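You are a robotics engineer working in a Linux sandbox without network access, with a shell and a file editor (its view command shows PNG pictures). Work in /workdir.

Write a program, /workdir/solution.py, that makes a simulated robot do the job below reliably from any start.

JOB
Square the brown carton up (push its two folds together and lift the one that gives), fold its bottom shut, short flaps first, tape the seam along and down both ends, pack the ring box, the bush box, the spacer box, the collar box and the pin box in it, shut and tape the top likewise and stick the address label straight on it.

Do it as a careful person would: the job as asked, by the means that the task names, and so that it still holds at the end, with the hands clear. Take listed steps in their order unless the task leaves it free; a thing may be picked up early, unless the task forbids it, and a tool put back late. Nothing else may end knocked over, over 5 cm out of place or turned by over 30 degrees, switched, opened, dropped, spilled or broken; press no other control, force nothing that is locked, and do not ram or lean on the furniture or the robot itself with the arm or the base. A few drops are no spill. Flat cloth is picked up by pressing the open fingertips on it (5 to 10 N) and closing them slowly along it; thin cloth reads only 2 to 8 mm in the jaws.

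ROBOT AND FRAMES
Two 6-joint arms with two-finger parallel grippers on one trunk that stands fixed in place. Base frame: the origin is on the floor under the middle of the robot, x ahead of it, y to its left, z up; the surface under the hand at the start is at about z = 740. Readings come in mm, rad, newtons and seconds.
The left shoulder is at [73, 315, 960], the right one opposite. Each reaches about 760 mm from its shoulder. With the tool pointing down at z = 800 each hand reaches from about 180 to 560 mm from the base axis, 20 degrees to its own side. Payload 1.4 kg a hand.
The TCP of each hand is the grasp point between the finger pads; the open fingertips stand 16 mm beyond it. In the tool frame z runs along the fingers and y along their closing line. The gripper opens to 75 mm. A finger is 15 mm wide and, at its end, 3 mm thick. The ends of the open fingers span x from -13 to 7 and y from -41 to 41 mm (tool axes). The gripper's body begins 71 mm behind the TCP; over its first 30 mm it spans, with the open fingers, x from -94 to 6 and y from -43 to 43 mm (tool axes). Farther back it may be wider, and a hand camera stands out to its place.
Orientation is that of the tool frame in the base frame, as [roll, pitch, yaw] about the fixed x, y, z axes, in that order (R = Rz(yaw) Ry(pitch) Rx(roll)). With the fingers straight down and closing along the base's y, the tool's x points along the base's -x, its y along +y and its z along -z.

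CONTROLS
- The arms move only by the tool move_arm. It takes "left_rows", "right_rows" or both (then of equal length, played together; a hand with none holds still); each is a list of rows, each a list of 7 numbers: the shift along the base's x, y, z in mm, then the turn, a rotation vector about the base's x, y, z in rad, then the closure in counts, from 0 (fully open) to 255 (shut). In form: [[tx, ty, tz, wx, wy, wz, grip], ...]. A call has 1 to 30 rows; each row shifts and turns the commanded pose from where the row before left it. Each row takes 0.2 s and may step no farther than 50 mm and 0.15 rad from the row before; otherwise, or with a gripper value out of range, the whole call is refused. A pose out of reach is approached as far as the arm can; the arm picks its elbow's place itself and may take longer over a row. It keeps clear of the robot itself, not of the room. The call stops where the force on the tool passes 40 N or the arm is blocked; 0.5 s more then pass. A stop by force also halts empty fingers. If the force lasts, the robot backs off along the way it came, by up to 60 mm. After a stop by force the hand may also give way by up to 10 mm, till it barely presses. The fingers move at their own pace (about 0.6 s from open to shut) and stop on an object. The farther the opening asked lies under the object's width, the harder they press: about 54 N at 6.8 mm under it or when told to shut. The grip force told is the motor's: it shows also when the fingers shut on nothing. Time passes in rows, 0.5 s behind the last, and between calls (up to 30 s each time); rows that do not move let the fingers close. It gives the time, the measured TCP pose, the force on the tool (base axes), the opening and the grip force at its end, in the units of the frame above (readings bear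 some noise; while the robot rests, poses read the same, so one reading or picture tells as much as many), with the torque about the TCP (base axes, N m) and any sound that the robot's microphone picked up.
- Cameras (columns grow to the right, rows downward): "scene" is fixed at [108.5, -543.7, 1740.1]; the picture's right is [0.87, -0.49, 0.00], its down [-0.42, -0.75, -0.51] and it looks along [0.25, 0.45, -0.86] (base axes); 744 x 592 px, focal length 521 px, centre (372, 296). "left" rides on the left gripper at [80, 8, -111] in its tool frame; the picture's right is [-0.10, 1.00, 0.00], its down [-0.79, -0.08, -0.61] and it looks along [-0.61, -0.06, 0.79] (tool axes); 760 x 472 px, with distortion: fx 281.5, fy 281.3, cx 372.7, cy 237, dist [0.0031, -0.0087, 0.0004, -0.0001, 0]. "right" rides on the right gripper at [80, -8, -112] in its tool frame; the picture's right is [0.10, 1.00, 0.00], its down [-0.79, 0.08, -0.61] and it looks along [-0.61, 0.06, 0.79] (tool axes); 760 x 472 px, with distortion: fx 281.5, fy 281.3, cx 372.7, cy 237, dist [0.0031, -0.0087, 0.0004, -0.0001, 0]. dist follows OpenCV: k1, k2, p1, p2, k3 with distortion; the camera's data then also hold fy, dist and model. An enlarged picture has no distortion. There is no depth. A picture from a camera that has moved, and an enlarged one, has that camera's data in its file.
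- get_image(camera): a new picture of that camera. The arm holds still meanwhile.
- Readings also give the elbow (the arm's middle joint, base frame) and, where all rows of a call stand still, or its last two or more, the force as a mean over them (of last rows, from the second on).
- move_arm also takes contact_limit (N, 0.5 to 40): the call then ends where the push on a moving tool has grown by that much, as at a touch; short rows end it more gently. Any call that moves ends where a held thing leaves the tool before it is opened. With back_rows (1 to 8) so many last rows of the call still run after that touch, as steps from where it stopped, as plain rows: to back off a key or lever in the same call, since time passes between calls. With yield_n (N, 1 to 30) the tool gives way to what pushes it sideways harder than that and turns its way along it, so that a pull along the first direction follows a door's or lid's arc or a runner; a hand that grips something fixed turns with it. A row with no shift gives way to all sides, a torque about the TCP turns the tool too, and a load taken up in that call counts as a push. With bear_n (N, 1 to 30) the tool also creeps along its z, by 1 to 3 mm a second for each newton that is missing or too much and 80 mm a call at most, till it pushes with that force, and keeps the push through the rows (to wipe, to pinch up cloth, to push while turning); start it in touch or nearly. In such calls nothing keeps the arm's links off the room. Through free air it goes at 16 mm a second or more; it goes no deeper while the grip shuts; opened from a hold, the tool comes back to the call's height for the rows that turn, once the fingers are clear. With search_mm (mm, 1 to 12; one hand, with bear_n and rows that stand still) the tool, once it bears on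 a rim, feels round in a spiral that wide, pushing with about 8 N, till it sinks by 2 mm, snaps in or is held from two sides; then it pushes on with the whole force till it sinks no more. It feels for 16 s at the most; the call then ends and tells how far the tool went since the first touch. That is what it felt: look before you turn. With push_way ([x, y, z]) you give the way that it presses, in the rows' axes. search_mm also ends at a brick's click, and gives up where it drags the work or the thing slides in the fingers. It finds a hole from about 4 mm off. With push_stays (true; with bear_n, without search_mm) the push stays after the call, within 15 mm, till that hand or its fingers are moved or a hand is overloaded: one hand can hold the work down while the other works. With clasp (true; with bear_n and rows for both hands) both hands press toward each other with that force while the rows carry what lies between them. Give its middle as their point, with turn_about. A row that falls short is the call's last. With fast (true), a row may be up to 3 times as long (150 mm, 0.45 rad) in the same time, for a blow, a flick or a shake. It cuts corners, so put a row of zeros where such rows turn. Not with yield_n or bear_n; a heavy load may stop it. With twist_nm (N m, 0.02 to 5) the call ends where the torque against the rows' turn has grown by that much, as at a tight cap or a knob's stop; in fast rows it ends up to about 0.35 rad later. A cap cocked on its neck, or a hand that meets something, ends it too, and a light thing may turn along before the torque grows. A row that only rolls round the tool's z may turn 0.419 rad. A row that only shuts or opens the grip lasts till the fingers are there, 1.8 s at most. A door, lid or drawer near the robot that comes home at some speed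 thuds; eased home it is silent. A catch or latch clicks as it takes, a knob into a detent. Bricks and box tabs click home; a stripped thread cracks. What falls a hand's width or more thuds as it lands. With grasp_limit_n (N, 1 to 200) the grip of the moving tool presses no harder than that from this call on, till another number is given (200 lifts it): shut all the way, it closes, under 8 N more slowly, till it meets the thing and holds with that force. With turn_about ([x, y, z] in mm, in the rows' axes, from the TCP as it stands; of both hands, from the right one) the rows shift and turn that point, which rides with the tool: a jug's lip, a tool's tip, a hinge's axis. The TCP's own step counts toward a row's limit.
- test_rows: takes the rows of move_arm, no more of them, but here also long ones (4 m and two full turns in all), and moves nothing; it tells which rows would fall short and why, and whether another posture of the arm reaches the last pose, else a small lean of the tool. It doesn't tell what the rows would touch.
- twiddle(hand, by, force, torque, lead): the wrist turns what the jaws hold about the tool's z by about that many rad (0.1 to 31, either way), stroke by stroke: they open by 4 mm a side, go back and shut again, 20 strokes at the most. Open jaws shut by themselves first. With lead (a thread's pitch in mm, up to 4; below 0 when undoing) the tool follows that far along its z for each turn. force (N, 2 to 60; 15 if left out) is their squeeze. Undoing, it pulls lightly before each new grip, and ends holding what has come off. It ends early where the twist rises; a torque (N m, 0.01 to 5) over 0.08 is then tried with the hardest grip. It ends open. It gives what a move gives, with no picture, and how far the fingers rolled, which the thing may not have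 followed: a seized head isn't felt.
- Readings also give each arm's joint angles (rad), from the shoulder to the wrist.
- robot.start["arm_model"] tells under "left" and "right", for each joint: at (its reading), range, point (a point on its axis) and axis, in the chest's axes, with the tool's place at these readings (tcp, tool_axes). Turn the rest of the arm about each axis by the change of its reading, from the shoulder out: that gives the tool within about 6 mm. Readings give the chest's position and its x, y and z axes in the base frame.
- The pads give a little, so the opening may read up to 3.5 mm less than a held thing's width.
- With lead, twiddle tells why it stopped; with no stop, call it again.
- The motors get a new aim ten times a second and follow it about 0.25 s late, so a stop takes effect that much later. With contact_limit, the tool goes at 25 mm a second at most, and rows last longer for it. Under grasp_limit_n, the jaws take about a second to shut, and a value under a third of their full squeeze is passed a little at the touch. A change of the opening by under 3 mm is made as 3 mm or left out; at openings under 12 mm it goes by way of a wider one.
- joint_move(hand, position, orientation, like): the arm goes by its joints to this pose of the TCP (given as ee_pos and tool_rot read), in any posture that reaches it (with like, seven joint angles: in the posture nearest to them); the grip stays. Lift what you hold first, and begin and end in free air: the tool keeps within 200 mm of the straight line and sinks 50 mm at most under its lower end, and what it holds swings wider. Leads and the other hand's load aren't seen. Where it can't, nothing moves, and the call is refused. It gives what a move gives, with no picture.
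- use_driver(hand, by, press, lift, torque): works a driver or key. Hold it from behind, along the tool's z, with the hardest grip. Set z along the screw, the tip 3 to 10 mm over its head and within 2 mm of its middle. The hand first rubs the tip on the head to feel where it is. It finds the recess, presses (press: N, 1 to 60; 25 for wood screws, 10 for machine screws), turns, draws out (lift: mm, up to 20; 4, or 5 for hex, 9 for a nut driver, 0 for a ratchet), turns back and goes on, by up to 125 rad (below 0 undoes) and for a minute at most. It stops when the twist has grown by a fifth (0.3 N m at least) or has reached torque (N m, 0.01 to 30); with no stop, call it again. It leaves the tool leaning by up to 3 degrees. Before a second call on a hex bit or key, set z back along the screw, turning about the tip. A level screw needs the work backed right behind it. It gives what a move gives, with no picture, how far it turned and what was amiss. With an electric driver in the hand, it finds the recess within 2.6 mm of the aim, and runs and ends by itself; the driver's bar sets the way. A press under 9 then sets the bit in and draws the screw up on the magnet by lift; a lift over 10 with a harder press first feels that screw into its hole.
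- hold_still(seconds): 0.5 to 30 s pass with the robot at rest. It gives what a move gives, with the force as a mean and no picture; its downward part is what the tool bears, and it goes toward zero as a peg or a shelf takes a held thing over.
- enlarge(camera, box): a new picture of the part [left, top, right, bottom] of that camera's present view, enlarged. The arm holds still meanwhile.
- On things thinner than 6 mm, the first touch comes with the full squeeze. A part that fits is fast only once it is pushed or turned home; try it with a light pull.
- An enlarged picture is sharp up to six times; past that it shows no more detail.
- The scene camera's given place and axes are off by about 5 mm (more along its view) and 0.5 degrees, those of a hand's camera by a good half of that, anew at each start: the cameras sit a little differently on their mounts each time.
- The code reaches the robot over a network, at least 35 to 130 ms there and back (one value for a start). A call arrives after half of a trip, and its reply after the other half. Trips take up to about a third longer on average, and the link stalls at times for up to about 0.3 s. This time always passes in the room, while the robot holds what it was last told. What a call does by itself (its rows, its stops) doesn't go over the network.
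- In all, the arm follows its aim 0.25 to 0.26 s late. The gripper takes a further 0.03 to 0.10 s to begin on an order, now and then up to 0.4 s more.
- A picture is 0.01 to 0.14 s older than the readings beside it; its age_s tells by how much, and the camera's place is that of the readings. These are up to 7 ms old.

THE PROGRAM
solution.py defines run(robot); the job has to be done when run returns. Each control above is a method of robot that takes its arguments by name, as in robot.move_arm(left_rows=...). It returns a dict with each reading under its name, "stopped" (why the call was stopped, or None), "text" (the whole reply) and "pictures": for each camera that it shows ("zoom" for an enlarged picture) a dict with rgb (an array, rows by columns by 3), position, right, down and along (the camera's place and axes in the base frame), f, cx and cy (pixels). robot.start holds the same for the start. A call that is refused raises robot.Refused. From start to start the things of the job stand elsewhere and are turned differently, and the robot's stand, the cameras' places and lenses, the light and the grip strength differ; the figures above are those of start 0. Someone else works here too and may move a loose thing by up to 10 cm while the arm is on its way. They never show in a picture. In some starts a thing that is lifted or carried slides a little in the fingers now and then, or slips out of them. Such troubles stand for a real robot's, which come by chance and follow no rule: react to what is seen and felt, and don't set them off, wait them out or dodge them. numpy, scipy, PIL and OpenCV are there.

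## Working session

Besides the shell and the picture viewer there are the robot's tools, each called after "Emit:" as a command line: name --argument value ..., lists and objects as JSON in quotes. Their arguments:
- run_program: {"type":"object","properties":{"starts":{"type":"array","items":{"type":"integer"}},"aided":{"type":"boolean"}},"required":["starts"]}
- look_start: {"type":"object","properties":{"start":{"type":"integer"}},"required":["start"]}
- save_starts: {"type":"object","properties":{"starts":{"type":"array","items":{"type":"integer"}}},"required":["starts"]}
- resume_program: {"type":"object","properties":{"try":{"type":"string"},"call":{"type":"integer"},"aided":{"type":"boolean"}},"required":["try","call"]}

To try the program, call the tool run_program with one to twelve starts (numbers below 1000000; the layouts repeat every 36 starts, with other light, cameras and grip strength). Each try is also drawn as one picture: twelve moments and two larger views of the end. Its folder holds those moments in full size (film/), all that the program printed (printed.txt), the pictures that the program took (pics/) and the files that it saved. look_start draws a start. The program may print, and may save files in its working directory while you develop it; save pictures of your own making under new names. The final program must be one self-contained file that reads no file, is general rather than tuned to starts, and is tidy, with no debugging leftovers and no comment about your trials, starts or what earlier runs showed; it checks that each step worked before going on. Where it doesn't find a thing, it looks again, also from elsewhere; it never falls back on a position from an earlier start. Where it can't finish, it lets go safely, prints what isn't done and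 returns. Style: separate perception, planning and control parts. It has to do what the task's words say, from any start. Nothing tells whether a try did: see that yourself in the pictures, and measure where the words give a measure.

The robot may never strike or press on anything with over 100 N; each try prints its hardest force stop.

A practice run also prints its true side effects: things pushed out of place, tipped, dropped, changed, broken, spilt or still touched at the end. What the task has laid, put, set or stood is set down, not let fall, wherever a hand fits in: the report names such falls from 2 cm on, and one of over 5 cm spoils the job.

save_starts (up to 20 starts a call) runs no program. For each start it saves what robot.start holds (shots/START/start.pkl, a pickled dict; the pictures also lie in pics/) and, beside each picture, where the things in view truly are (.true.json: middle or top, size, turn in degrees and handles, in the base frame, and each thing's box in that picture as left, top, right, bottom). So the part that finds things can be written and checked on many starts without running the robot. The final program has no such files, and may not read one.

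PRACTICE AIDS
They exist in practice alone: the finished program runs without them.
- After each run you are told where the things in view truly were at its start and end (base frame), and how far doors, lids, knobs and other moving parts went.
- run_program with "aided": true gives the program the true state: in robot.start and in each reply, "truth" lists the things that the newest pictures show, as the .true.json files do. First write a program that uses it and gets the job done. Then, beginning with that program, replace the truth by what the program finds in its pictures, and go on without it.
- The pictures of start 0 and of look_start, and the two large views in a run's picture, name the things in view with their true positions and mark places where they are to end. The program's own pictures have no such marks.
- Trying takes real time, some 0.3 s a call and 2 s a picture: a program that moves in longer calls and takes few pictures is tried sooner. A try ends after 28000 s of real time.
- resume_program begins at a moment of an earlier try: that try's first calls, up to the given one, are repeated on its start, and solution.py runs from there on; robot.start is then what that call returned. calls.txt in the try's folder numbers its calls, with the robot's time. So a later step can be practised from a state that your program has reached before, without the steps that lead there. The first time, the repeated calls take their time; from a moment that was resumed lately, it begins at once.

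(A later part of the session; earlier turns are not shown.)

Emit:
run_program --starts '[217,219,220,222,224,226,229,233,237,249]' --aided false

```text
start 217: the program ran to its end; ended at 1354 s after 720 calls; force stops 1, the hardest at 40 N; side effects: none; picture: runs/101_start217/film.png
truly, at the start (base frame, mm): brown carton middle [441.0, 65.0, 742.0], turned -90.0 degrees; ring box middle [463.0, 315.0, 760.0], turned 2.0 degrees; brown carton inside top [397.0, 65.0, 828.0], turned -90.0 degrees; bush box middle [372.0, 427.0, 757.0], turned 162.0 degrees; spacer box middle [546.0, 300.0, 755.0], turned 70.0 degrees; collar box middle [467.0, 410.0, 756.0], turned 5.0 degrees; pin box middle [531.0, -488.0, 754.0], turned 36.0 degrees; address label middle [664.0, 286.0, 815.0], turned -88.0 degrees; brown carton back bottom flap middle [347.0, -105.0, 752.0], turned to 0.0 degrees (shut 90.0, open 0.0); brown carton right bottom flap middle [350.0, -140.0, 745.0], turned to -0.0 degrees (shut 90.0, open 0.0); brown carton front bottom flap middle [347.0, 65.0, 742.0], turned to 0.0 degrees (shut 90.0, open 0.0); brown carton back wall middle [440.0, -105.0, 752.0], turned to 178.0 degrees (shut 90.0, open 0.0); brown carton left bottom flap middle [352.0, 100.0, 749.0], turned to 0.0 degrees (shut 90.0, open 0.0); brown carton right wall middle [440.0, -140.0, 745.0], turned to 2.0 degrees (shut 90.0, open 0.0); brown carton left wall middle [441.0, 100.0, 749.0], turned to 2.0 degrees (shut 90.0, open 0.0); brown carton back top flap middle [534.0, -106.0, 752.0], turned to 0.0 degrees (shut 90.0, open 0.0)
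truly, at the end (base frame, mm): brown carton middle [543.0, -35.0, 792.0], turned -55.0 degrees; address label middle [437.0, -110.0, 845.0], turned -145.0 degrees; delivery note pad middle [580.0, 520.0, 746.0], turned -93.0 degrees; twine spool middle [660.0, -520.0, 785.0], turned -90.0 degrees; red tape gun middle [566.0, -285.0, 769.0], turned 16.0 degrees
truly, parts that move: brown carton back bottom flap turns from 90 (shut) to 0 (open) degrees: 0 at the start, 0 to 90.4 on the way, 90 at the end; brown carton right bottom flap turns from 90 (shut) to 0 (open) degrees: -0 at the start, -0 to 169.8 on the way, 89.7 at the end; brown carton front bottom flap turns from 90 (shut) to 0 (open) degrees: 0 at the start, 0 to 90.3 on the way, 90 at the end; brown carton back wall turns from 90 (shut) to 0 (open) degrees: 178 at the start, 45 to 178 on the way, 88.8 at the end; brown carton left bottom flap turns from 90 (shut) to 0 (open) degrees: 0 at the start, -0.1 to 169.9 on the way, 89.7 at the end; brown carton right wall turns from 90 (shut) to 0 (open) degrees: 2 at the start, 2 to 135 on the way, 91.2 at the end; brown carton left wall turns from 90 (shut) to 0 (open) degrees: 2 at the start, 2 to 135 on the way, 91.2 at the end; brown carton back top flap turns from 90 (shut) to 0 (open) degrees: 0 at the start, -1.3 to 90.5 on the way, 90.1 at the end
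square the carton up: stopped in row 6 (right hand): the force on the tool passed its limit at 40 N (the readings are from after the stop); the commanded pose is now the measured one
All done.

start 219: the program ran to its end; ended at 1617 s after 898 calls; force stops 0; side effects: none; picture: runs/101_start219/film.png
truly, at the start (base frame, mm): brown carton middle [452.0, 58.0, 742.0], turned -109.0 degrees; ring box middle [296.0, 328.0, 760.0], turned -103.0 degrees; brown carton inside top [409.0, 72.0, 828.0], turned -109.0 degrees; bush box middle [402.0, 366.0, 757.0], turned -157.0 degrees; spacer box middle [441.0, 271.0, 755.0], turned 80.0 degrees; collar box middle [349.0, 459.0, 756.0], turned 90.0 degrees; pin box middle [386.0, -478.0, 754.0], turned -40.0 degrees; address label middle [578.0, 368.0, 815.0], turned -96.0 degrees; brown carton back bottom flap middle [307.0, -72.0, 752.0], turned to 0.0 degrees (shut 90.0, open 0.0); delivery note pad middle [480.0, 520.0, 746.0], turned -93.0 degrees; brown carton back wall middle [396.0, -103.0, 752.0], turned to 178.0 degrees (shut 90.0, open 0.0); brown carton front bottom flap middle [363.0, 89.0, 742.0], turned to 0.0 degrees (shut 90.0, open 0.0); label feeder middle [604.0, 365.0, 777.0], turned -96.0 degrees; brown carton left bottom flap middle [378.0, 120.0, 749.0], turned to 0.0 degrees (shut 90.0, open 0.0); brown carton left wall middle [463.0, 91.0, 749.0], turned to 2.0 degrees (shut 90.0, open 0.0); brown carton back top flap middle [484.0, -134.0, 752.0], turned to 0.0 degrees (shut 90.0, open 0.0)
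truly, at the end (base frame, mm): brown carton middle [505.0, -56.0, 792.0], turned -56.0 degrees; address label middle [402.0, -133.0, 845.0], turned -147.0 degrees; delivery note pad middle [480.0, 520.0, 746.0], turned -93.0 degrees; twine spool middle [573.0, -515.0, 785.0], turned -103.0 degrees; red tape gun middle [424.0, -335.0, 769.0], turned -9.0 degrees; label feeder middle [604.0, 365.0, 777.0], turned -96.0 degrees
truly, parts that move: brown carton back bottom flap turns from 90 (shut) to 0 (open) degrees: 0 at the start, 0 to 90.3 on the way, 90 at the end; brown carton back wall turns from 90 (shut) to 0 (open) degrees: 178 at the start, 45 to 178 on the way, 91.5 at the end; brown carton front bottom flap turns from 90 (shut) to 0 (open) degrees: 0 at the start, 0 to 90.3 on the way, 90 at the end; brown carton left bottom flap turns from 90 (shut) to 0 (open) degrees: 0 at the start, 0 to 170 on the way, 89.7 at the end; brown carton left wall turns from 90 (shut) to 0 (open) degrees: 2 at the start, 2 to 135 on the way, 88.5 at the end; brown carton back top flap turns from 90 (shut) to 0 (open) degrees: 0 at the start, -0.3 to 90.3 on the way, 90 at the end; brown carton left top flap turns from 90 (shut) to 0 (open) degrees: 0 at the start, -126.1 to 100.8 on the way, 89.8 at the end; brown carton front top flap turns from 90 (shut) to 0 (open) degrees: 0 at the start, -1.4 to 90.3 on the way, 90.1 at the end
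make room: stopped in row 5 (right hand): the held thing left the tool; the commanded pose is now the measured one
tape the bottom: the tape gun has shifted in the fingers
pack the pin box: the pin box does not stay where it is
pack the pin box: the pin box does not stay where it is
put the tape gun back: the tape gun is not in its place
All done.

start 220: the program did not end by itself; ended at 148 s after 85 calls; force stops 0; side effects: none; picture: runs/101_start220/film.png
truly, at the start (base frame, mm): brown carton middle [398.0, 55.0, 742.0], turned -70.0 degrees; ring box middle [329.0, 340.0, 760.0], turned 7.0 degrees; brown carton inside top [356.0, 40.0, 828.0], turned -70.0 degrees; bush box middle [446.0, 395.0, 757.0], turned 65.0 degrees; spacer box middle [454.0, 262.0, 755.0], turned 145.0 degrees; collar box middle [546.0, 404.0, 756.0], turned -14.0 degrees; pin box middle [431.0, -488.0, 754.0], turned 37.0 degrees; address label middle [602.0, 279.0, 815.0], turned -100.0 degrees; red tape gun middle [491.0, -278.0, 769.0], turned 1.0 degrees; brown carton right bottom flap middle [385.0, -168.0, 745.0], turned to -0.0 degrees (shut 90.0, open 0.0); brown carton back bottom flap middle [369.0, -137.0, 752.0], turned to 0.0 degrees (shut 90.0, open 0.0); twine spool middle [610.0, -520.0, 785.0], turned -90.0 degrees; delivery note pad middle [530.0, 520.0, 746.0], turned -93.0 degrees; brown carton back wall middle [457.0, -104.0, 752.0], turned to 178.0 degrees (shut 90.0, open 0.0)
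truly, at the end (base frame, mm): brown carton middle [398.0, 55.0, 742.0], turned -70.0 degrees; ring box middle [329.0, 340.0, 760.0], turned 7.0 degrees; bush box middle [446.0, 395.0, 757.0], turned 65.0 degrees; spacer box middle [454.0, 262.0, 755.0], turned 145.0 degrees; collar box middle [546.0, 404.0, 756.0], turned -14.0 degrees; pin box middle [477.0, -422.0, 754.0], turned 60.0 degrees; address label middle [602.0, 279.0, 815.0], turned -100.0 degrees; brown carton left top flap middle [470.0, 119.0, 749.0], turned to 0.0 degrees (shut 90.0, open 0.0); label feeder middle [628.0, 274.0, 777.0], turned -100.0 degrees; brown carton front top flap middle [486.0, 88.0, 742.0], turned to 0.0 degrees (shut 90.0, open 0.0); brown carton left wall middle [386.0, 88.0, 749.0], turned to 2.0 degrees (shut 90.0, open 0.0); brown carton left bottom flap middle [301.0, 57.0, 749.0], turned to 0.0 degrees (shut 90.0, open 0.0); delivery note pad middle [530.0, 520.0, 746.0], turned -93.0 degrees; brown carton front bottom flap middle [310.0, 23.0, 742.0], turned to 0.0 degrees (shut 90.0, open 0.0); twine spool middle [610.0, -520.0, 785.0], turned -90.0 degrees; brown carton back top flap middle [545.0, -71.0, 752.0], turned to 0.0 degrees (shut 90.0, open 0.0)
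truly, parts that move: brown carton right bottom flap turns from 90 (shut) to 0 (open) degrees: -0 at the start, -0 to -0 on the way, -0 at the end; brown carton back bottom flap turns from 90 (shut) to 0 (open) degrees: 0 at the start, 0 to 0 on the way, 0 at the end; brown carton back wall turns from 90 (shut) to 0 (open) degrees: 178 at the start, 178 to 178 on the way, 178 at the end; brown carton left bottom flap turns from 90 (shut) to 0 (open) degrees: 0 at the start, 0 to 0 on the way, 0 at the end; brown carton left wall turns from 90 (shut) to 0 (open) degrees: 2 at the start, 2 to 2 on the way, 2 at the end; brown carton front bottom flap turns from 90 (shut) to 0 (open) degrees: 0 at the start, 0 to 0 on the way, 0 at the end; brown carton left top flap turns from 90 (shut) to 0 (open) degrees: 0 at the start, 0 to 0 on the way, 0 at the end; brown carton front top flap turns from 90 (shut) to 0 (open) degrees: 0 at the start, 0 to 0 on the way, 0 at the end

start 222: the program ran to its end; ended at 1416 s after 800 calls; force stops 0; side effects: none; picture: runs/101_start222/film.png
truly, at the start (base frame, mm): brown carton middle [502.0, 14.0, 742.0], turned -88.0 degrees; ring box middle [533.0, 234.0, 760.0], turned -174.0 degrees; brown carton inside top [457.0, 13.0, 828.0], turned -88.0 degrees; bush box middle [364.0, 417.0, 757.0], turned -82.0 degrees; spacer box middle [357.0, 302.0, 755.0], turned 174.0 degrees; collar box middle [513.0, 358.0, 756.0], turned 44.0 degrees; pin box middle [321.0, -524.0, 754.0], turned 103.0 degrees; address label middle [632.0, 310.0, 815.0], turned -103.0 degrees; red tape gun middle [484.0, -373.0, 769.0], turned -3.0 degrees; delivery note pad middle [530.0, 470.0, 746.0], turned -93.0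 degrees; brown carton left bottom flap middle [411.0, 47.0, 749.0], turned to 0.0 degrees (shut 90.0, open 0.0); label feeder middle [657.0, 305.0, 777.0], turned -103.0 degrees; brown carton left wall middle [501.0, 49.0, 749.0], turned to 2.0 degrees (shut 90.0, open 0.0); brown carton front bottom flap middle [408.0, 12.0, 742.0], turned to 0.0 degrees (shut 90.0, open 0.0); brown carton right bottom flap middle [417.0, -193.0, 745.0], turned to -0.0 degrees (shut 90.0, open 0.0); brown carton back bottom flap middle [412.0, -158.0, 752.0], turned to 0.0 degrees (shut 90.0, open 0.0)
truly, at the end (base frame, mm): brown carton middle [507.0, -38.0, 792.0], turned -55.0 degrees; address label middle [404.0, -121.0, 846.0], turned -146.0 degrees; delivery note pad middle [530.0, 470.0, 746.0], turned -93.0 degrees; twine spool middle [610.0, -570.0, 785.0], turned -90.0 degrees; red tape gun middle [472.0, -373.0, 769.0], turned -4.0 degrees; brown carton right wall middle [508.0, -189.0, 792.0], turned to 88.4 degrees (shut 90.0, open 0.0); label feeder middle [657.0, 305.0, 777.0], turned -103.0 degrees; brown carton right top flap middle [482.0, -155.0, 838.0], turned to 91.1 degrees (shut 90.0, open 0.0)
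truly, parts that move: brown carton left bottom flap turns from 90 (shut) to 0 (open) degrees: 0 at the start, 0 to 169.5 on the way, 89.7 at the end; brown carton left wall turns from 90 (shut) to 0 (open) degrees: 2 at the start, 2 to 135 on the way, 88.4 at the end; brown carton front bottom flap turns from 90 (shut) to 0 (open) degrees: 0 at the start, 0 to 90.3 on the way, 90 at the end; brown carton right bottom flap turns from 90 (shut) to 0 (open) degrees: -0 at the start, -0 to 170.3 on the way, 89.7 at the end; brown carton back bottom flap turns from 90 (shut) to 0 (open) degrees: 0 at the start, 0 to 90.3 on the way, 90 at the end; brown carton right wall turns from 90 (shut) to 0 (open) degrees: 2 at the start, 2 to 92.2 on the way, 88.4 at the end; brown carton back wall turns from 90 (shut) to 0 (open) degrees: 178 at the start, 45 to 178 on the way, 91.6 at the end; brown carton left top flap turns from 90 (shut) to 0 (open) degrees: 0 at the start, -123.2 to 98.6 on the way, 89.8 at the end
All done.

start 224: the program ran to its end; ended at 717 s after 392 calls; force stops 0; side effects: none; picture: runs/101_start224/film.png
truly, at the start (base frame, mm): ring box middle [255.0, 135.0, 760.0], turned 33.0 degrees; brown carton inside top [425.0, 150.0, 828.0], turned -111.0 degrees; bush box middle [316.0, 396.0, 757.0], turned -111.0 degrees; spacer box middle [221.0, 374.0, 755.0], turned -151.0 degrees; collar box middle [249.0, 534.0, 756.0], turned 107.0 degrees; pin box middle [304.0, -455.0, 754.0], turned 131.0 degrees; address label middle [459.0, 372.0, 815.0], turned -98.0 degrees; red tape gun middle [375.0, -278.0, 769.0], turned 1.0 degrees; twine spool middle [510.0, -470.0, 785.0], turned -90.0 degrees; brown carton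 left bottom flap middle [395.0, 199.0, 749.0], turned to 0.0 degrees (shut 90.0, open 0.0); label feeder middle [485.0, 369.0, 777.0], turned -98.0 degrees; brown carton front bottom flap middle [379.0, 167.0, 742.0], turned to 0.0 degrees (shut 90.0, open 0.0); brown carton right wall middle [392.0, -58.0, 745.0], turned to 2.0 degrees (shut 90.0, open 0.0); brown carton right top flap middle [475.0, -90.0, 745.0], turned to -0.0 degrees (shut 90.0, open 0.0); brown carton right bottom flap middle [308.0, -25.0, 745.0], turned to -0.0 degrees (shut 90.0, open 0.0); brown carton left wall middle [479.0, 166.0, 749.0], turned to 2.0 degrees (shut 90.0, open 0.0)
truly, at the end (base frame, mm): brown carton middle [328.0, -21.0, 915.0], turned -92.0 degrees; ring box middle [216.0, 452.0, 760.0], turned 179.0 degrees; bush box middle [316.0, 396.0, 757.0], turned -111.0 degrees; spacer box middle [226.0, 375.0, 755.0], turned -150.0 degrees; collar box middle [249.0, 534.0, 756.0], turned 107.0 degrees; pin box middle [211.0, -492.0, 754.0], turned 0.0 degrees; address label middle [459.0, 372.0, 815.0], turned -98.0 degrees; delivery note pad middle [430.0, 570.0, 746.0], turned -93.0 degrees; twine spool middle [510.0, -470.0, 785.0], turned -90.0 degrees; label feeder middle [485.0, 369.0, 777.0], turned -98.0 degrees; red tape gun middle [373.0, -282.0, 769.0], turned 0.0 degrees; oiled paper roll middle [740.0, -350.0, 865.0], turned -90.0 degrees; strapped pad bundle middle [750.0, 460.0, 770.0], turned -88.0 degrees
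truly, parts that move: brown carton left bottom flap turns from 90 (shut) to 0 (open) degrees: 0 at the start, 0 to 169.7 on the way, 90.4 at the end; brown carton front bottom flap turns from 90 (shut) to 0 (open) degrees: 0 at the start, -1.5 to 90.3 on the way, 90.3 at the end; brown carton right wall turns from 90 (shut) to 0 (open) degrees: 2 at the start, 2 to 92.2 on the way, 91.4 at the end; brown carton right top flap turns from 90 (shut) to 0 (open) degrees: -0 at the start, -0 to -0 on the way, -0 at the end; brown carton right bottom flap turns from 90 (shut) to 0 (open) degrees: -0 at the start, -0 to 169.4 on the way, 90.8 at the end; brown carton left wall turns from 90 (shut) to 0 (open) degrees: 2 at the start, 2 to 135 on the way, 91.4 at the end; brown carton back bottom flap turns from 90 (shut) to 0 (open) degrees: 0 at the start, -1.5 to 90.3 on the way, 90.3 at the end; brown carton back wall turns from 90 (shut) to 0 (open) degrees: 178 at the start, 45 to 178 on the way, 88.6 at the end
turn the carton over: out of reach
turn the carton over: the right hand cannot clasp the carton
turn the carton over: the right hand cannot clasp the carton
turn the carton over: the right hand cannot clasp the carton
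turn the carton over: the right hand cannot clasp the carton
turn the carton over: the right hand cannot clasp the carton
turn the carton over: the right hand cannot clasp the carton
turn the carton over: the right hand cannot clasp the carton
Not done: turn the carton over; pack the ring box; pack the bush box; pack the spacer box; pack the collar box; pack the pin box; fold the top shut; tape the top; stick the label on

start 226: the program ran to its end; ended at 1078 s after 599 calls; force stops 0; side effects: none; picture: runs/101_start226/film.png
truly, at the start (base frame, mm): brown carton middle [317.0, -10.0, 742.0], turned -81.0 degrees; ring box middle [314.0, 216.0, 760.0], turned -165.0 degrees; brown carton inside top [273.0, -17.0, 828.0], turned -81.0 degrees; bush box middle [429.0, 294.0, 757.0], turned -132.0 degrees; spacer box middle [449.0, 175.0, 755.0], turned -39.0 degrees; collar box middle [293.0, 349.0, 756.0], turned -96.0 degrees; pin box middle [439.0, -548.0, 754.0], turned -61.0 degrees; address label middle [581.0, 253.0, 815.0], turned -101.0 degrees; brown carton front bottom flap middle [225.0, -26.0, 742.0], turned to 0.0 degrees (shut 90.0, open 0.0); brown carton left bottom flap middle [223.0, 10.0, 749.0], turned to 0.0 degrees (shut 90.0, open 0.0); brown carton left wall middle [312.0, 25.0, 749.0], turned to 2.0 degrees (shut 90.0, open 0.0); brown carton back bottom flap middle [253.0, -193.0, 752.0], turned to 0.0 degrees (shut 90.0, open 0.0); brown carton back wall middle [345.0, -178.0, 752.0], turned to 178.0 degrees (shut 90.0, open 0.0); brown carton front top flap middle [410.0, 5.0, 742.0], turned to 0.0 degrees (shut 90.0, open 0.0); brown carton left top flap middle [400.0, 39.0, 749.0], turned to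 0.0 degrees (shut 90.0, open 0.0); brown carton back top flap middle [438.0, -162.0, 752.0], turned to 0.0 degrees (shut 90.0, open 0.0)
truly, at the end (base frame, mm): brown carton middle [361.0, 3.0, 742.0], turned -89.0 degrees; ring box middle [331.0, 467.0, 760.0], turned -90.0 degrees; brown carton inside top [316.0, 3.0, 828.0], turned -89.0 degrees; bush box middle [555.0, 134.0, 757.0], turned -180.0 degrees; spacer box middle [262.0, 258.0, 755.0], turned 0.0 degrees; collar box middle [293.0, 349.0, 756.0], turned -96.0 degrees; pin box middle [439.0, -548.0, 754.0], turned -61.0 degrees; address label middle [581.0, 253.0, 815.0], turned -101.0 degrees; red tape gun middle [327.0, -552.0, 769.0], turned -111.0 degrees; twine spool middle [560.0, -620.0, 785.0], turned -90.0 degrees; delivery note pad middle [480.0, 420.0, 746.0], turned -93.0 degrees; oiled paper roll middle [790.0, -500.0, 865.0], turned -90.0 degrees
truly, parts that move: brown carton front bottom flap turns from 90 (shut) to 0 (open) degrees: 0 at the start, -1.3 to 90.4 on the way, 90.2 at the end; brown carton left bottom flap turns from 90 (shut) to 0 (open) degrees: 0 at the start, 0 to 170.1 on the way, 90 at the end; brown carton left wall turns from 90 (shut) to 0 (open) degrees: 2 at the start, 2 to 135 on the way, 89.2 at the end; brown carton back bottom flap turns from 90 (shut) to 0 (open) degrees: 0 at the start, -1.3 to 90.4 on the way, 90.2 at the end; brown carton back wall turns from 90 (shut) to 0 (open) degrees: 178 at the start, 45 to 178 on the way, 90.8 at the end; brown carton front top flap turns from 90 (shut) to 0 (open) degrees: 0 at the start, 0 to 1.8 on the way, 0.3 at the end; brown carton left top flap turns from 90 (shut) to 0 (open) degrees: 0 at the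 start, 0 to 3.8 on the way, 1.4 at the end; brown carton back top flap turns from 90 (shut) to 0 (open) degrees: 0 at the start, -0.7 to 1.2 on the way, 0.6 at the end
tape the bottom: stopped in row 5 (right hand): the held thing left the tool; the commanded pose is now the measured one
turn the carton over: the carton is not as expected
turn the carton over: the carton is not as expected
turn the carton over: the carton is not as expected
turn the carton over: the carton is not as expected
turn the carton over: the carton is not as expected
turn the carton over: the carton is not as expected
turn the carton over: the carton is not as expected
turn the carton over: the carton is not as expected
put the tape gun back: the carton is not as expected
put the tape gun back: the carton is not as expected
put the tape gun back: the carton is not as expected
put the tape gun back: the carton is not as expected
put the tape gun back: the carton is not as expected
put the tape gun back: the carton is not as expected
put the tape gun back: the carton is not as expected
put the tape gun back: the carton is not as expected
Not done: turn the carton over; pack the ring box; pack the bush box; pack the spacer box; pack the collar box; pack the pin box; fold the top shut; tape the top; stick the label on; put the tape gun back

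start 229: the program ran to its end; ended at 1321 s after 714 calls; force stops 1, the hardest at 40 N; side effects: none; picture: runs/101_start229/film.png
truly, at the start (base frame, mm): brown carton middle [375.0, 135.0, 742.0], turned -90.0 degrees; ring box middle [392.0, 317.0, 760.0], turned 78.0 degrees; brown carton inside top [330.0, 135.0, 828.0], turned -90.0 degrees; bush box middle [224.0, 469.0, 757.0], turned -28.0 degrees; spacer box middle [563.0, 213.0, 755.0], turned -28.0 degrees; collar box middle [413.0, 473.0, 756.0], turned -84.0 degrees; pin box middle [344.0, -390.0, 754.0], turned 96.0 degrees; address label middle [525.0, 380.0, 815.0], turned -90.0 degrees; red tape gun middle [399.0, -273.0, 769.0], turned 5.0 degrees; twine spool middle [510.0, -470.0, 785.0], turned -90.0 degrees; delivery note pad middle [430.0, 570.0, 746.0], turned -93.0 degrees; brown carton right bottom flap middle [285.0, -70.0, 745.0], turned to -0.0 degrees (shut 90.0, open 0.0); brown carton right wall middle [375.0, -70.0, 745.0], turned to 2.0 degrees (shut 90.0, open 0.0); brown carton back bottom flap middle [281.0, -35.0, 752.0], turned to 0.0 degrees (shut 90.0, open 0.0); brown carton back wall middle [375.0, -35.0, 752.0], turned to 178.0 degrees (shut 90.0, open 0.0); brown carton right top flap middle [465.0, -70.0, 745.0], turned to -0.0 degrees (shut 90.0, open 0.0)
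truly, at the end (base frame, mm): brown carton middle [499.0, -37.0, 792.0], turned -73.0 degrees; address label middle [373.0, -73.0, 845.0], turned -164.0 degrees; delivery note pad middle [430.0, 570.0, 746.0], turned -93.0 degrees; twine spool middle [510.0, -470.0, 785.0], turned -90.0 degrees; label feeder middle [551.0, 380.0, 777.0], turned -90.0 degrees; red tape gun middle [396.0, -274.0, 769.0], turned 5.0 degrees; oiled paper roll middle [740.0, -350.0, 865.0], turned -90.0 degrees; brown carton right wall middle [452.0, -178.0, 792.0], turned to 90.6 degrees (shut 90.0, open 0.0); strapped pad bundle middle [750.0, 460.0, 770.0], turned -88.0 degrees
truly, parts that move: brown carton right bottom flap turns from 90 (shut) to 0 (open) degrees: -0 at the start, -0 to 170.2 on the way, 89.7 at the end; brown carton right wall turns from 90 (shut) to 0 (open) degrees: 2 at the start, 2 to 135 on the way, 90.6 at the end; brown carton back bottom flap turns from 90 (shut) to 0 (open) degrees: 0 at the start, 0 to 90.3 on the way, 90 at the end; brown carton back wall turns from 90 (shut) to 0 (open) degrees: 178 at the start, 45 to 178 on the way, 89.4 at the end; brown carton right top flap turns from 90 (shut) to 0 (open) degrees: -0 at the start, -127.5 to 170.5 on the way, 91.7 at the end; brown carton left bottom flap turns from 90 (shut) to 0 (open) degrees: 0 at the start, 0 to 169.6 on the way, 89.7 at the end; brown carton front bottom flap turns from 90 (shut) to 0 (open) degrees: 0 at the start, 0 to 90.3 on the way, 90 at the end; brown carton left wall turns from 90 (shut) to 0 (open) degrees: 2 at the start, 2 to 135 on the way, 90.6 at the end
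fold the top shut: stopped in row 12 (left hand): the force on the tool passed its limit at 40 N (the readings are from after the stop); the commanded pose is now the measured one
All done.

start 233: the program ran to its end; ended at 1405 s after 727 calls; force stops 0; side effects: none; picture: runs/101_start233/film.png
truly, at the start (base frame, mm): brown carton middle [475.0, 85.0, 742.0], turned -90.0 degrees; ring box middle [385.0, 290.0, 760.0], turned -86.0 degrees; brown carton inside top [430.0, 85.0, 828.0], turned -90.0 degrees; bush box middle [352.0, 472.0, 757.0], turned -130.0 degrees; spacer box middle [521.0, 274.0, 755.0], turned -68.0 degrees; collar box middle [485.0, 371.0, 756.0], turned -82.0 degrees; pin box middle [439.0, -505.0, 754.0], turned -26.0 degrees; address label middle [625.0, 330.0, 815.0], turned -90.0 degrees; brown carton back bottom flap middle [381.0, -85.0, 752.0], turned to 0.0 degrees (shut 90.0, open 0.0); brown carton right bottom flap middle [385.0, -120.0, 745.0], turned to -0.0 degrees (shut 90.0, open 0.0); brown carton front bottom flap middle [381.0, 85.0, 742.0], turned to 0.0 degrees (shut 90.0, open 0.0); brown carton left bottom flap middle [385.0, 120.0, 749.0], turned to 0.0 degrees (shut 90.0, open 0.0); brown carton back wall middle [475.0, -85.0, 752.0], turned to 178.0 degrees (shut 90.0, open 0.0); brown carton left wall middle [475.0, 120.0, 749.0], turned to 2.0 degrees (shut 90.0, open 0.0); brown carton back top flap middle [569.0, -85.0, 752.0], turned to 0.0 degrees (shut 90.0, open 0.0); brown carton front top flap middle [569.0, 85.0, 742.0], turned to 0.0 degrees (shut 90.0, open 0.0)
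truly, at the end (base frame, mm): brown carton middle [493.0, -45.0, 792.0], turned -57.0 degrees; address label middle [383.0, -116.0, 845.0], turned -148.0 degrees; delivery note pad middle [530.0, 520.0, 746.0], turned -93.0 degrees; twine spool middle [610.0, -520.0, 785.0], turned -90.0 degrees; red tape gun middle [490.0, -322.0, 769.0], turned 6.0 degrees; label feeder middle [651.0, 330.0, 777.0], turned -90.0 degrees
truly, parts that move: brown carton back bottom flap turns from 90 (shut) to 0 (open) degrees: 0 at the start, 0 to 90.3 on the way, 90 at the end; brown carton right bottom flap turns from 90 (shut) to 0 (open) degrees: -0 at the start, -0 to 168.5 on the way, 89.7 at the end; brown carton front bottom flap turns from 90 (shut) to 0 (open) degrees: 0 at the start, 0 to 90.3 on the way, 90 at the end; brown carton left bottom flap turns from 90 (shut) to 0 (open) degrees: 0 at the start, 0 to 168.6 on the way, 89.7 at the end; brown carton back wall turns from 90 (shut) to 0 (open) degrees: 178 at the start, 45 to 178 on the way, 89.6 at the end; brown carton left wall turns from 90 (shut) to 0 (open) degrees: 2 at the start, 2 to 135 on the way, 90.4 at the end; brown carton back top flap turns from 90 (shut) to 0 (open) degrees: 0 at the start, -0.7 to 90.4 on the way, 90.1 at the end; brown carton front top flap turns from 90 (shut) to 0 (open) degrees: 0 at the start, -0.9 to 90.3 on the way, 90.1 at the end
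All done.

start 237: the program ran to its end; ended at 1363 s after 766 calls; force stops 0; side effects: none; picture: runs/101_start237/film.png
truly, at the start (base frame, mm): brown carton middle [436.0, 29.0, 742.0], turned -65.0 degrees; ring box middle [362.0, 227.0, 760.0], turned -179.0 degrees; brown carton inside top [395.0, 10.0, 828.0], turned -65.0 degrees; bush box middle [344.0, 376.0, 757.0], turned -152.0 degrees; spacer box middle [447.0, 222.0, 755.0], turned -88.0 degrees; collar box middle [514.0, 312.0, 756.0], turned 99.0 degrees; pin box middle [427.0, -573.0, 754.0], turned 158.0 degrees; address label middle [632.0, 319.0, 815.0], turned -86.0 degrees; red tape gun middle [505.0, -367.0, 769.0], turned -17.0 degrees; delivery note pad middle [530.0, 470.0, 746.0], turned -93.0 degrees; brown carton right bottom flap middle [439.0, -195.0, 745.0], turned to -0.0 degrees (shut 90.0, open 0.0); brown carton back bottom flap middle [421.0, -165.0, 752.0], turned to 0.0 degrees (shut 90.0, open 0.0); twine spool middle [610.0, -570.0, 785.0], turned -90.0 degrees; brown carton back wall middle [507.0, -126.0, 752.0], turned to 178.0 degrees (shut 90.0, open 0.0)
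truly, at the end (base frame, mm): brown carton middle [505.0, -51.0, 792.0], turned -59.0 degrees; address label middle [395.0, -120.0, 845.0], turned -149.0 degrees; delivery note pad middle [530.0, 470.0, 746.0], turned -93.0 degrees; twine spool middle [610.0, -570.0, 785.0], turned -90.0 degrees; red tape gun middle [496.0, -370.0, 769.0], turned -18.0 degrees; label feeder middle [658.0, 321.0, 777.0], turned -86.0 degrees
truly, parts that move: brown carton right bottom flap turns from 90 (shut) to 0 (open) degrees: -0 at the start, -0 to 169.1 on the way, 89.7 at the end; brown carton back bottom flap turns from 90 (shut) to 0 (open) degrees: 0 at the start, 0 to 90.3 on the way, 90 at the end; brown carton back wall turns from 90 (shut) to 0 (open) degrees: 178 at the start, 45 to 178 on the way, 89.6 at the end; brown carton left bottom flap turns from 90 (shut) to 0 (open) degrees: 0 at the start, 0 to 169.2 on the way, 89.7 at the end; brown carton left wall turns from 90 (shut) to 0 (open) degrees: 2 at the start, 2 to 135 on the way, 90.4 at the end; brown carton front bottom flap turns from 90 (shut) to 0 (open) degrees: 0 at the start, 0 to 90.3 on the way, 90 at the end; brown carton left top flap turns from 90 (shut) to 0 (open) degrees: 0 at the start, -123 to 101.1 on the way, 89.9 at the end; brown carton front top flap turns from 90 (shut) to 0 (open) degrees: 0 at the start, -0.1 to 90.3 on the way, 90.2 at the end
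pack the collar box: the collar box does not stay where it is
All done.

start 249: the program ran to its end; ended at 2031 s after 1053 calls; force stops 0; side effects: none; picture: runs/101_start249/film.png
truly, at the start (base frame, mm): brown carton middle [520.0, 125.0, 742.0], turned -74.0 degrees; ring box middle [510.0, 339.0, 760.0], turned -72.0 degrees; brown carton inside top [477.0, 113.0, 828.0], turned -74.0 degrees; bush box middle [410.0, 312.0, 757.0], turned 179.0 degrees; spacer box middle [481.0, 554.0, 755.0], turned 120.0 degrees; collar box middle [621.0, 436.0, 756.0], turned -43.0 degrees; pin box middle [579.0, -390.0, 754.0], turned 79.0 degrees; address label middle [715.0, 380.0, 815.0], turned -89.0 degrees; brown carton front bottom flap middle [430.0, 99.0, 742.0], turned to 0.0 degrees (shut 90.0, open 0.0); brown carton left bottom flap middle [424.0, 134.0, 749.0], turned to 0.0 degrees (shut 90.0, open 0.0); brown carton back bottom flap middle [478.0, -64.0, 752.0], turned to 0.0 degrees (shut 90.0, open 0.0); brown carton left wall middle [510.0, 159.0, 749.0], turned to 2.0 degrees (shut 90.0, open 0.0); brown carton right bottom flap middle [491.0, -97.0, 745.0], turned to -0.0 degrees (shut 90.0, open 0.0); brown carton back wall middle [568.0, -38.0, 752.0], turned to 178.0 degrees (shut 90.0, open 0.0); brown carton left top flap middle [596.0, 184.0, 749.0], turned to 0.0 degrees (shut 90.0, open 0.0); brown carton right wall middle [578.0, -71.0, 745.0], turned to 2.0 degrees (shut 90.0, open 0.0)
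truly, at the end (base frame, mm): brown carton middle [593.0, -64.0, 792.0], turned -61.0 degrees; address label middle [715.0, 380.0, 815.0], turned -89.0 degrees; red tape gun middle [537.0, -350.0, 769.0], turned -125.0 degrees; delivery note pad middle [630.0, 570.0, 746.0], turned -93.0 degrees; twine spool middle [710.0, -470.0, 785.0], turned -90.0 degrees; brown carton right wall middle [576.0, -211.0, 792.0], turned to 91.3 degrees (shut 90.0, open 0.0)
truly, parts that move: brown carton front bottom flap turns from 90 (shut) to 0 (open) degrees: 0 at the start, -1.5 to 90.3 on the way, 90 at the end; brown carton left bottom flap turns from 90 (shut) to 0 (open) degrees: 0 at the start, 0 to 169.8 on the way, 89.7 at the end; brown carton back bottom flap turns from 90 (shut) to 0 (open) degrees: 0 at the start, -1.4 to 90.3 on the way, 90 at the end; brown carton left wall turns from 90 (shut) to 0 (open) degrees: 2 at the start, 2 to 135 on the way, 91.3 at the end; brown carton right bottom flap turns from 90 (shut) to 0 (open) degrees: -0 at the start, -0.1 to 169.6 on the way, 89.7 at the end; brown carton back wall turns from 90 (shut) to 0 (open) degrees: 178 at the start, 45 to 178 on the way, 88.7 at the end; brown carton left top flap turns from 90 (shut) to 0 (open) degrees: 0 at the start, -126.2 to 102.7 on the way, 90 at the end; brown carton right wall turns from 90 (shut) to 0 (open) degrees: 2 at the start, 2 to 135 on the way, 91.3 at the end
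tape the top: the tape does not take
tape the top: the tape gun has shifted in the fingers
tape the top: the tape snapped on the way
tape the top: out of reach
tape the top: stopped in row 13 (right hand): the held thing left the tool; the commanded pose is now the measured one
tape the top: the hand met something
tape the top: the hand met something
tape the top: the hand met something
put the tape gun back: the tape gun is out of reach
put the tape gun back: the tape gun is out of reach
put the tape gun back: the tape gun is out of reach
put the tape gun back: the tape gun is out of reach
put the tape gun back: the tape gun is out of reach
put the tape gun back: the tape gun is out of reach
put the tape gun back: the tape gun is out of reach
put the tape gun back: the tape gun is out of reach
Not done: tape the top; stick the label on; put the tape gun back
```

```bash
cd /workdir/runs; ls 101_start220; cat 101_start220/printed.txt; tail -8 101_start220/calls.txt | cut -c1-250; ls 101_start220/pics | tail -6; for s in 217 219 220 222 224 226 229 233 237 249; do echo $s $(stat -c %y 101_start$s/printed.txt | cut -c12-19); done; free -m
```

```text
calls.txt
film
film.png
pics
printed.txt
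solution.py
78 132.6 s move_arm
79 133.8 s move_arm
80 134.8 s move_arm
81 136.0 s move_arm
82 137.6 s move_arm
83 141.1 s move_arm
84 141.9 s move_arm
85 148.2 s move_arm
072_left.json
072_left.png
073_right.json
073_right.png
079_right.json
079_right.png
217 20:12:14
219 20:18:43
220 19:33:45
222 20:13:03
224 19:55:48
226 20:06:18
229 20:11:52
233 20:11:10
237 20:11:04
249 20:29:13
               total        used        free      shared  buff/cache   available
Mem:            3984         359        3608          13         252        3625
Swap:              0           0           0
```

View /workdir/runs/101_start220/film.png

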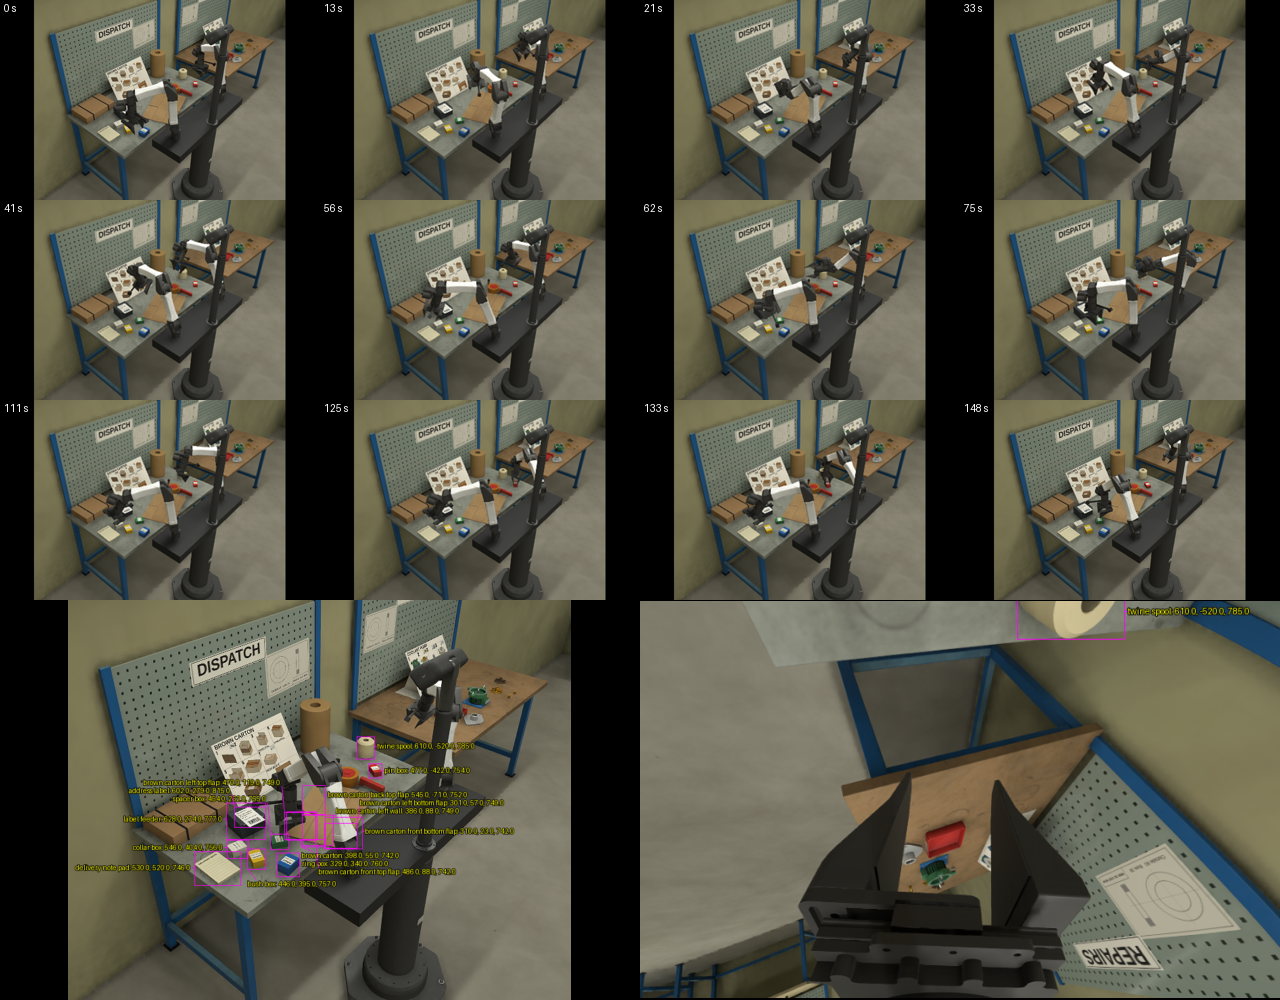

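```bash
dmesg 2>/dev/null | tail -12 | cut -c1-220; cd /workdir/runs; for s in 224 226 249; do echo == $s; ls 101_start$s/pics | grep png | tail -24 | tr '\n' ' '; echo; done; tail -30 101_start224/calls.txt | tr '\n' ';'
```

```text
== 224
261_right.png 279_right.png 291_right.png 356_left.png 357_right.png 361_right.png 374_left.png 375_right.png 384_left.png 385_right.png 388_left.png 389_right.png 392_left.png 393_right.png 396_left.png 397_right.png 400_left.png 401_right.png 404_left.png 405_right.png 408_left.png 409_right.png 416_right.png 433_right.png 
== 226
604_left.png 605_right.png 608_left.png 609_right.png 612_left.png 613_right.png 616_left.png 617_right.png 620_left.png 621_right.png 624_left.png 625_right.png 628_left.png 629_right.png 632_left.png 633_right.png 637_left.png 638_right.png 641_left.png 642_right.png 645_left.png 646_right.png 649_left.png 650_right.png 
== 249
618_left.png 619_right.png 632_left.png 633_right.png 650_right.png 662_right.png 737_left.png 738_right.png 754_right.png 767_right.png 779_left.png 780_right.png 797_right.png 809_right.png 876_left.png 877_right.png 891_right.png 903_right.png 957_left.png 958_right.png 974_right.png 989_right.png 992_left.png 993_right.png 
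363 667.3 s get_image;364 667.4 s get_image;365 670.0 s move_arm;366 670.7 s move_arm;367 670.8 s get_image;368 670.9 s get_image;369 676.6 s move_arm;370 677.5 s move_arm;371 680.1 s move_arm;372 682.6 s move_arm;373 683.3 s move_arm;374 683.4 s get_image;375 685.9 s move_arm;376 687.1 s move_arm;377 688.5 s move_arm;378 689.9 s move_arm;379 691.6 s move_arm;380 693.2 s move_arm;381 694.8 s move_arm;382 700.4 s move_arm;383 701.7 s move_arm;384 703.1 s move_arm;385 704.3 s move_arm;386 705.4 s move_arm;387 706.5 s move_arm;388 708.1 s move_arm;389 710.7 s move_arm;390 711.5 s move_arm;391 711.5 s get_image;392 716.9 s move_arm;
```

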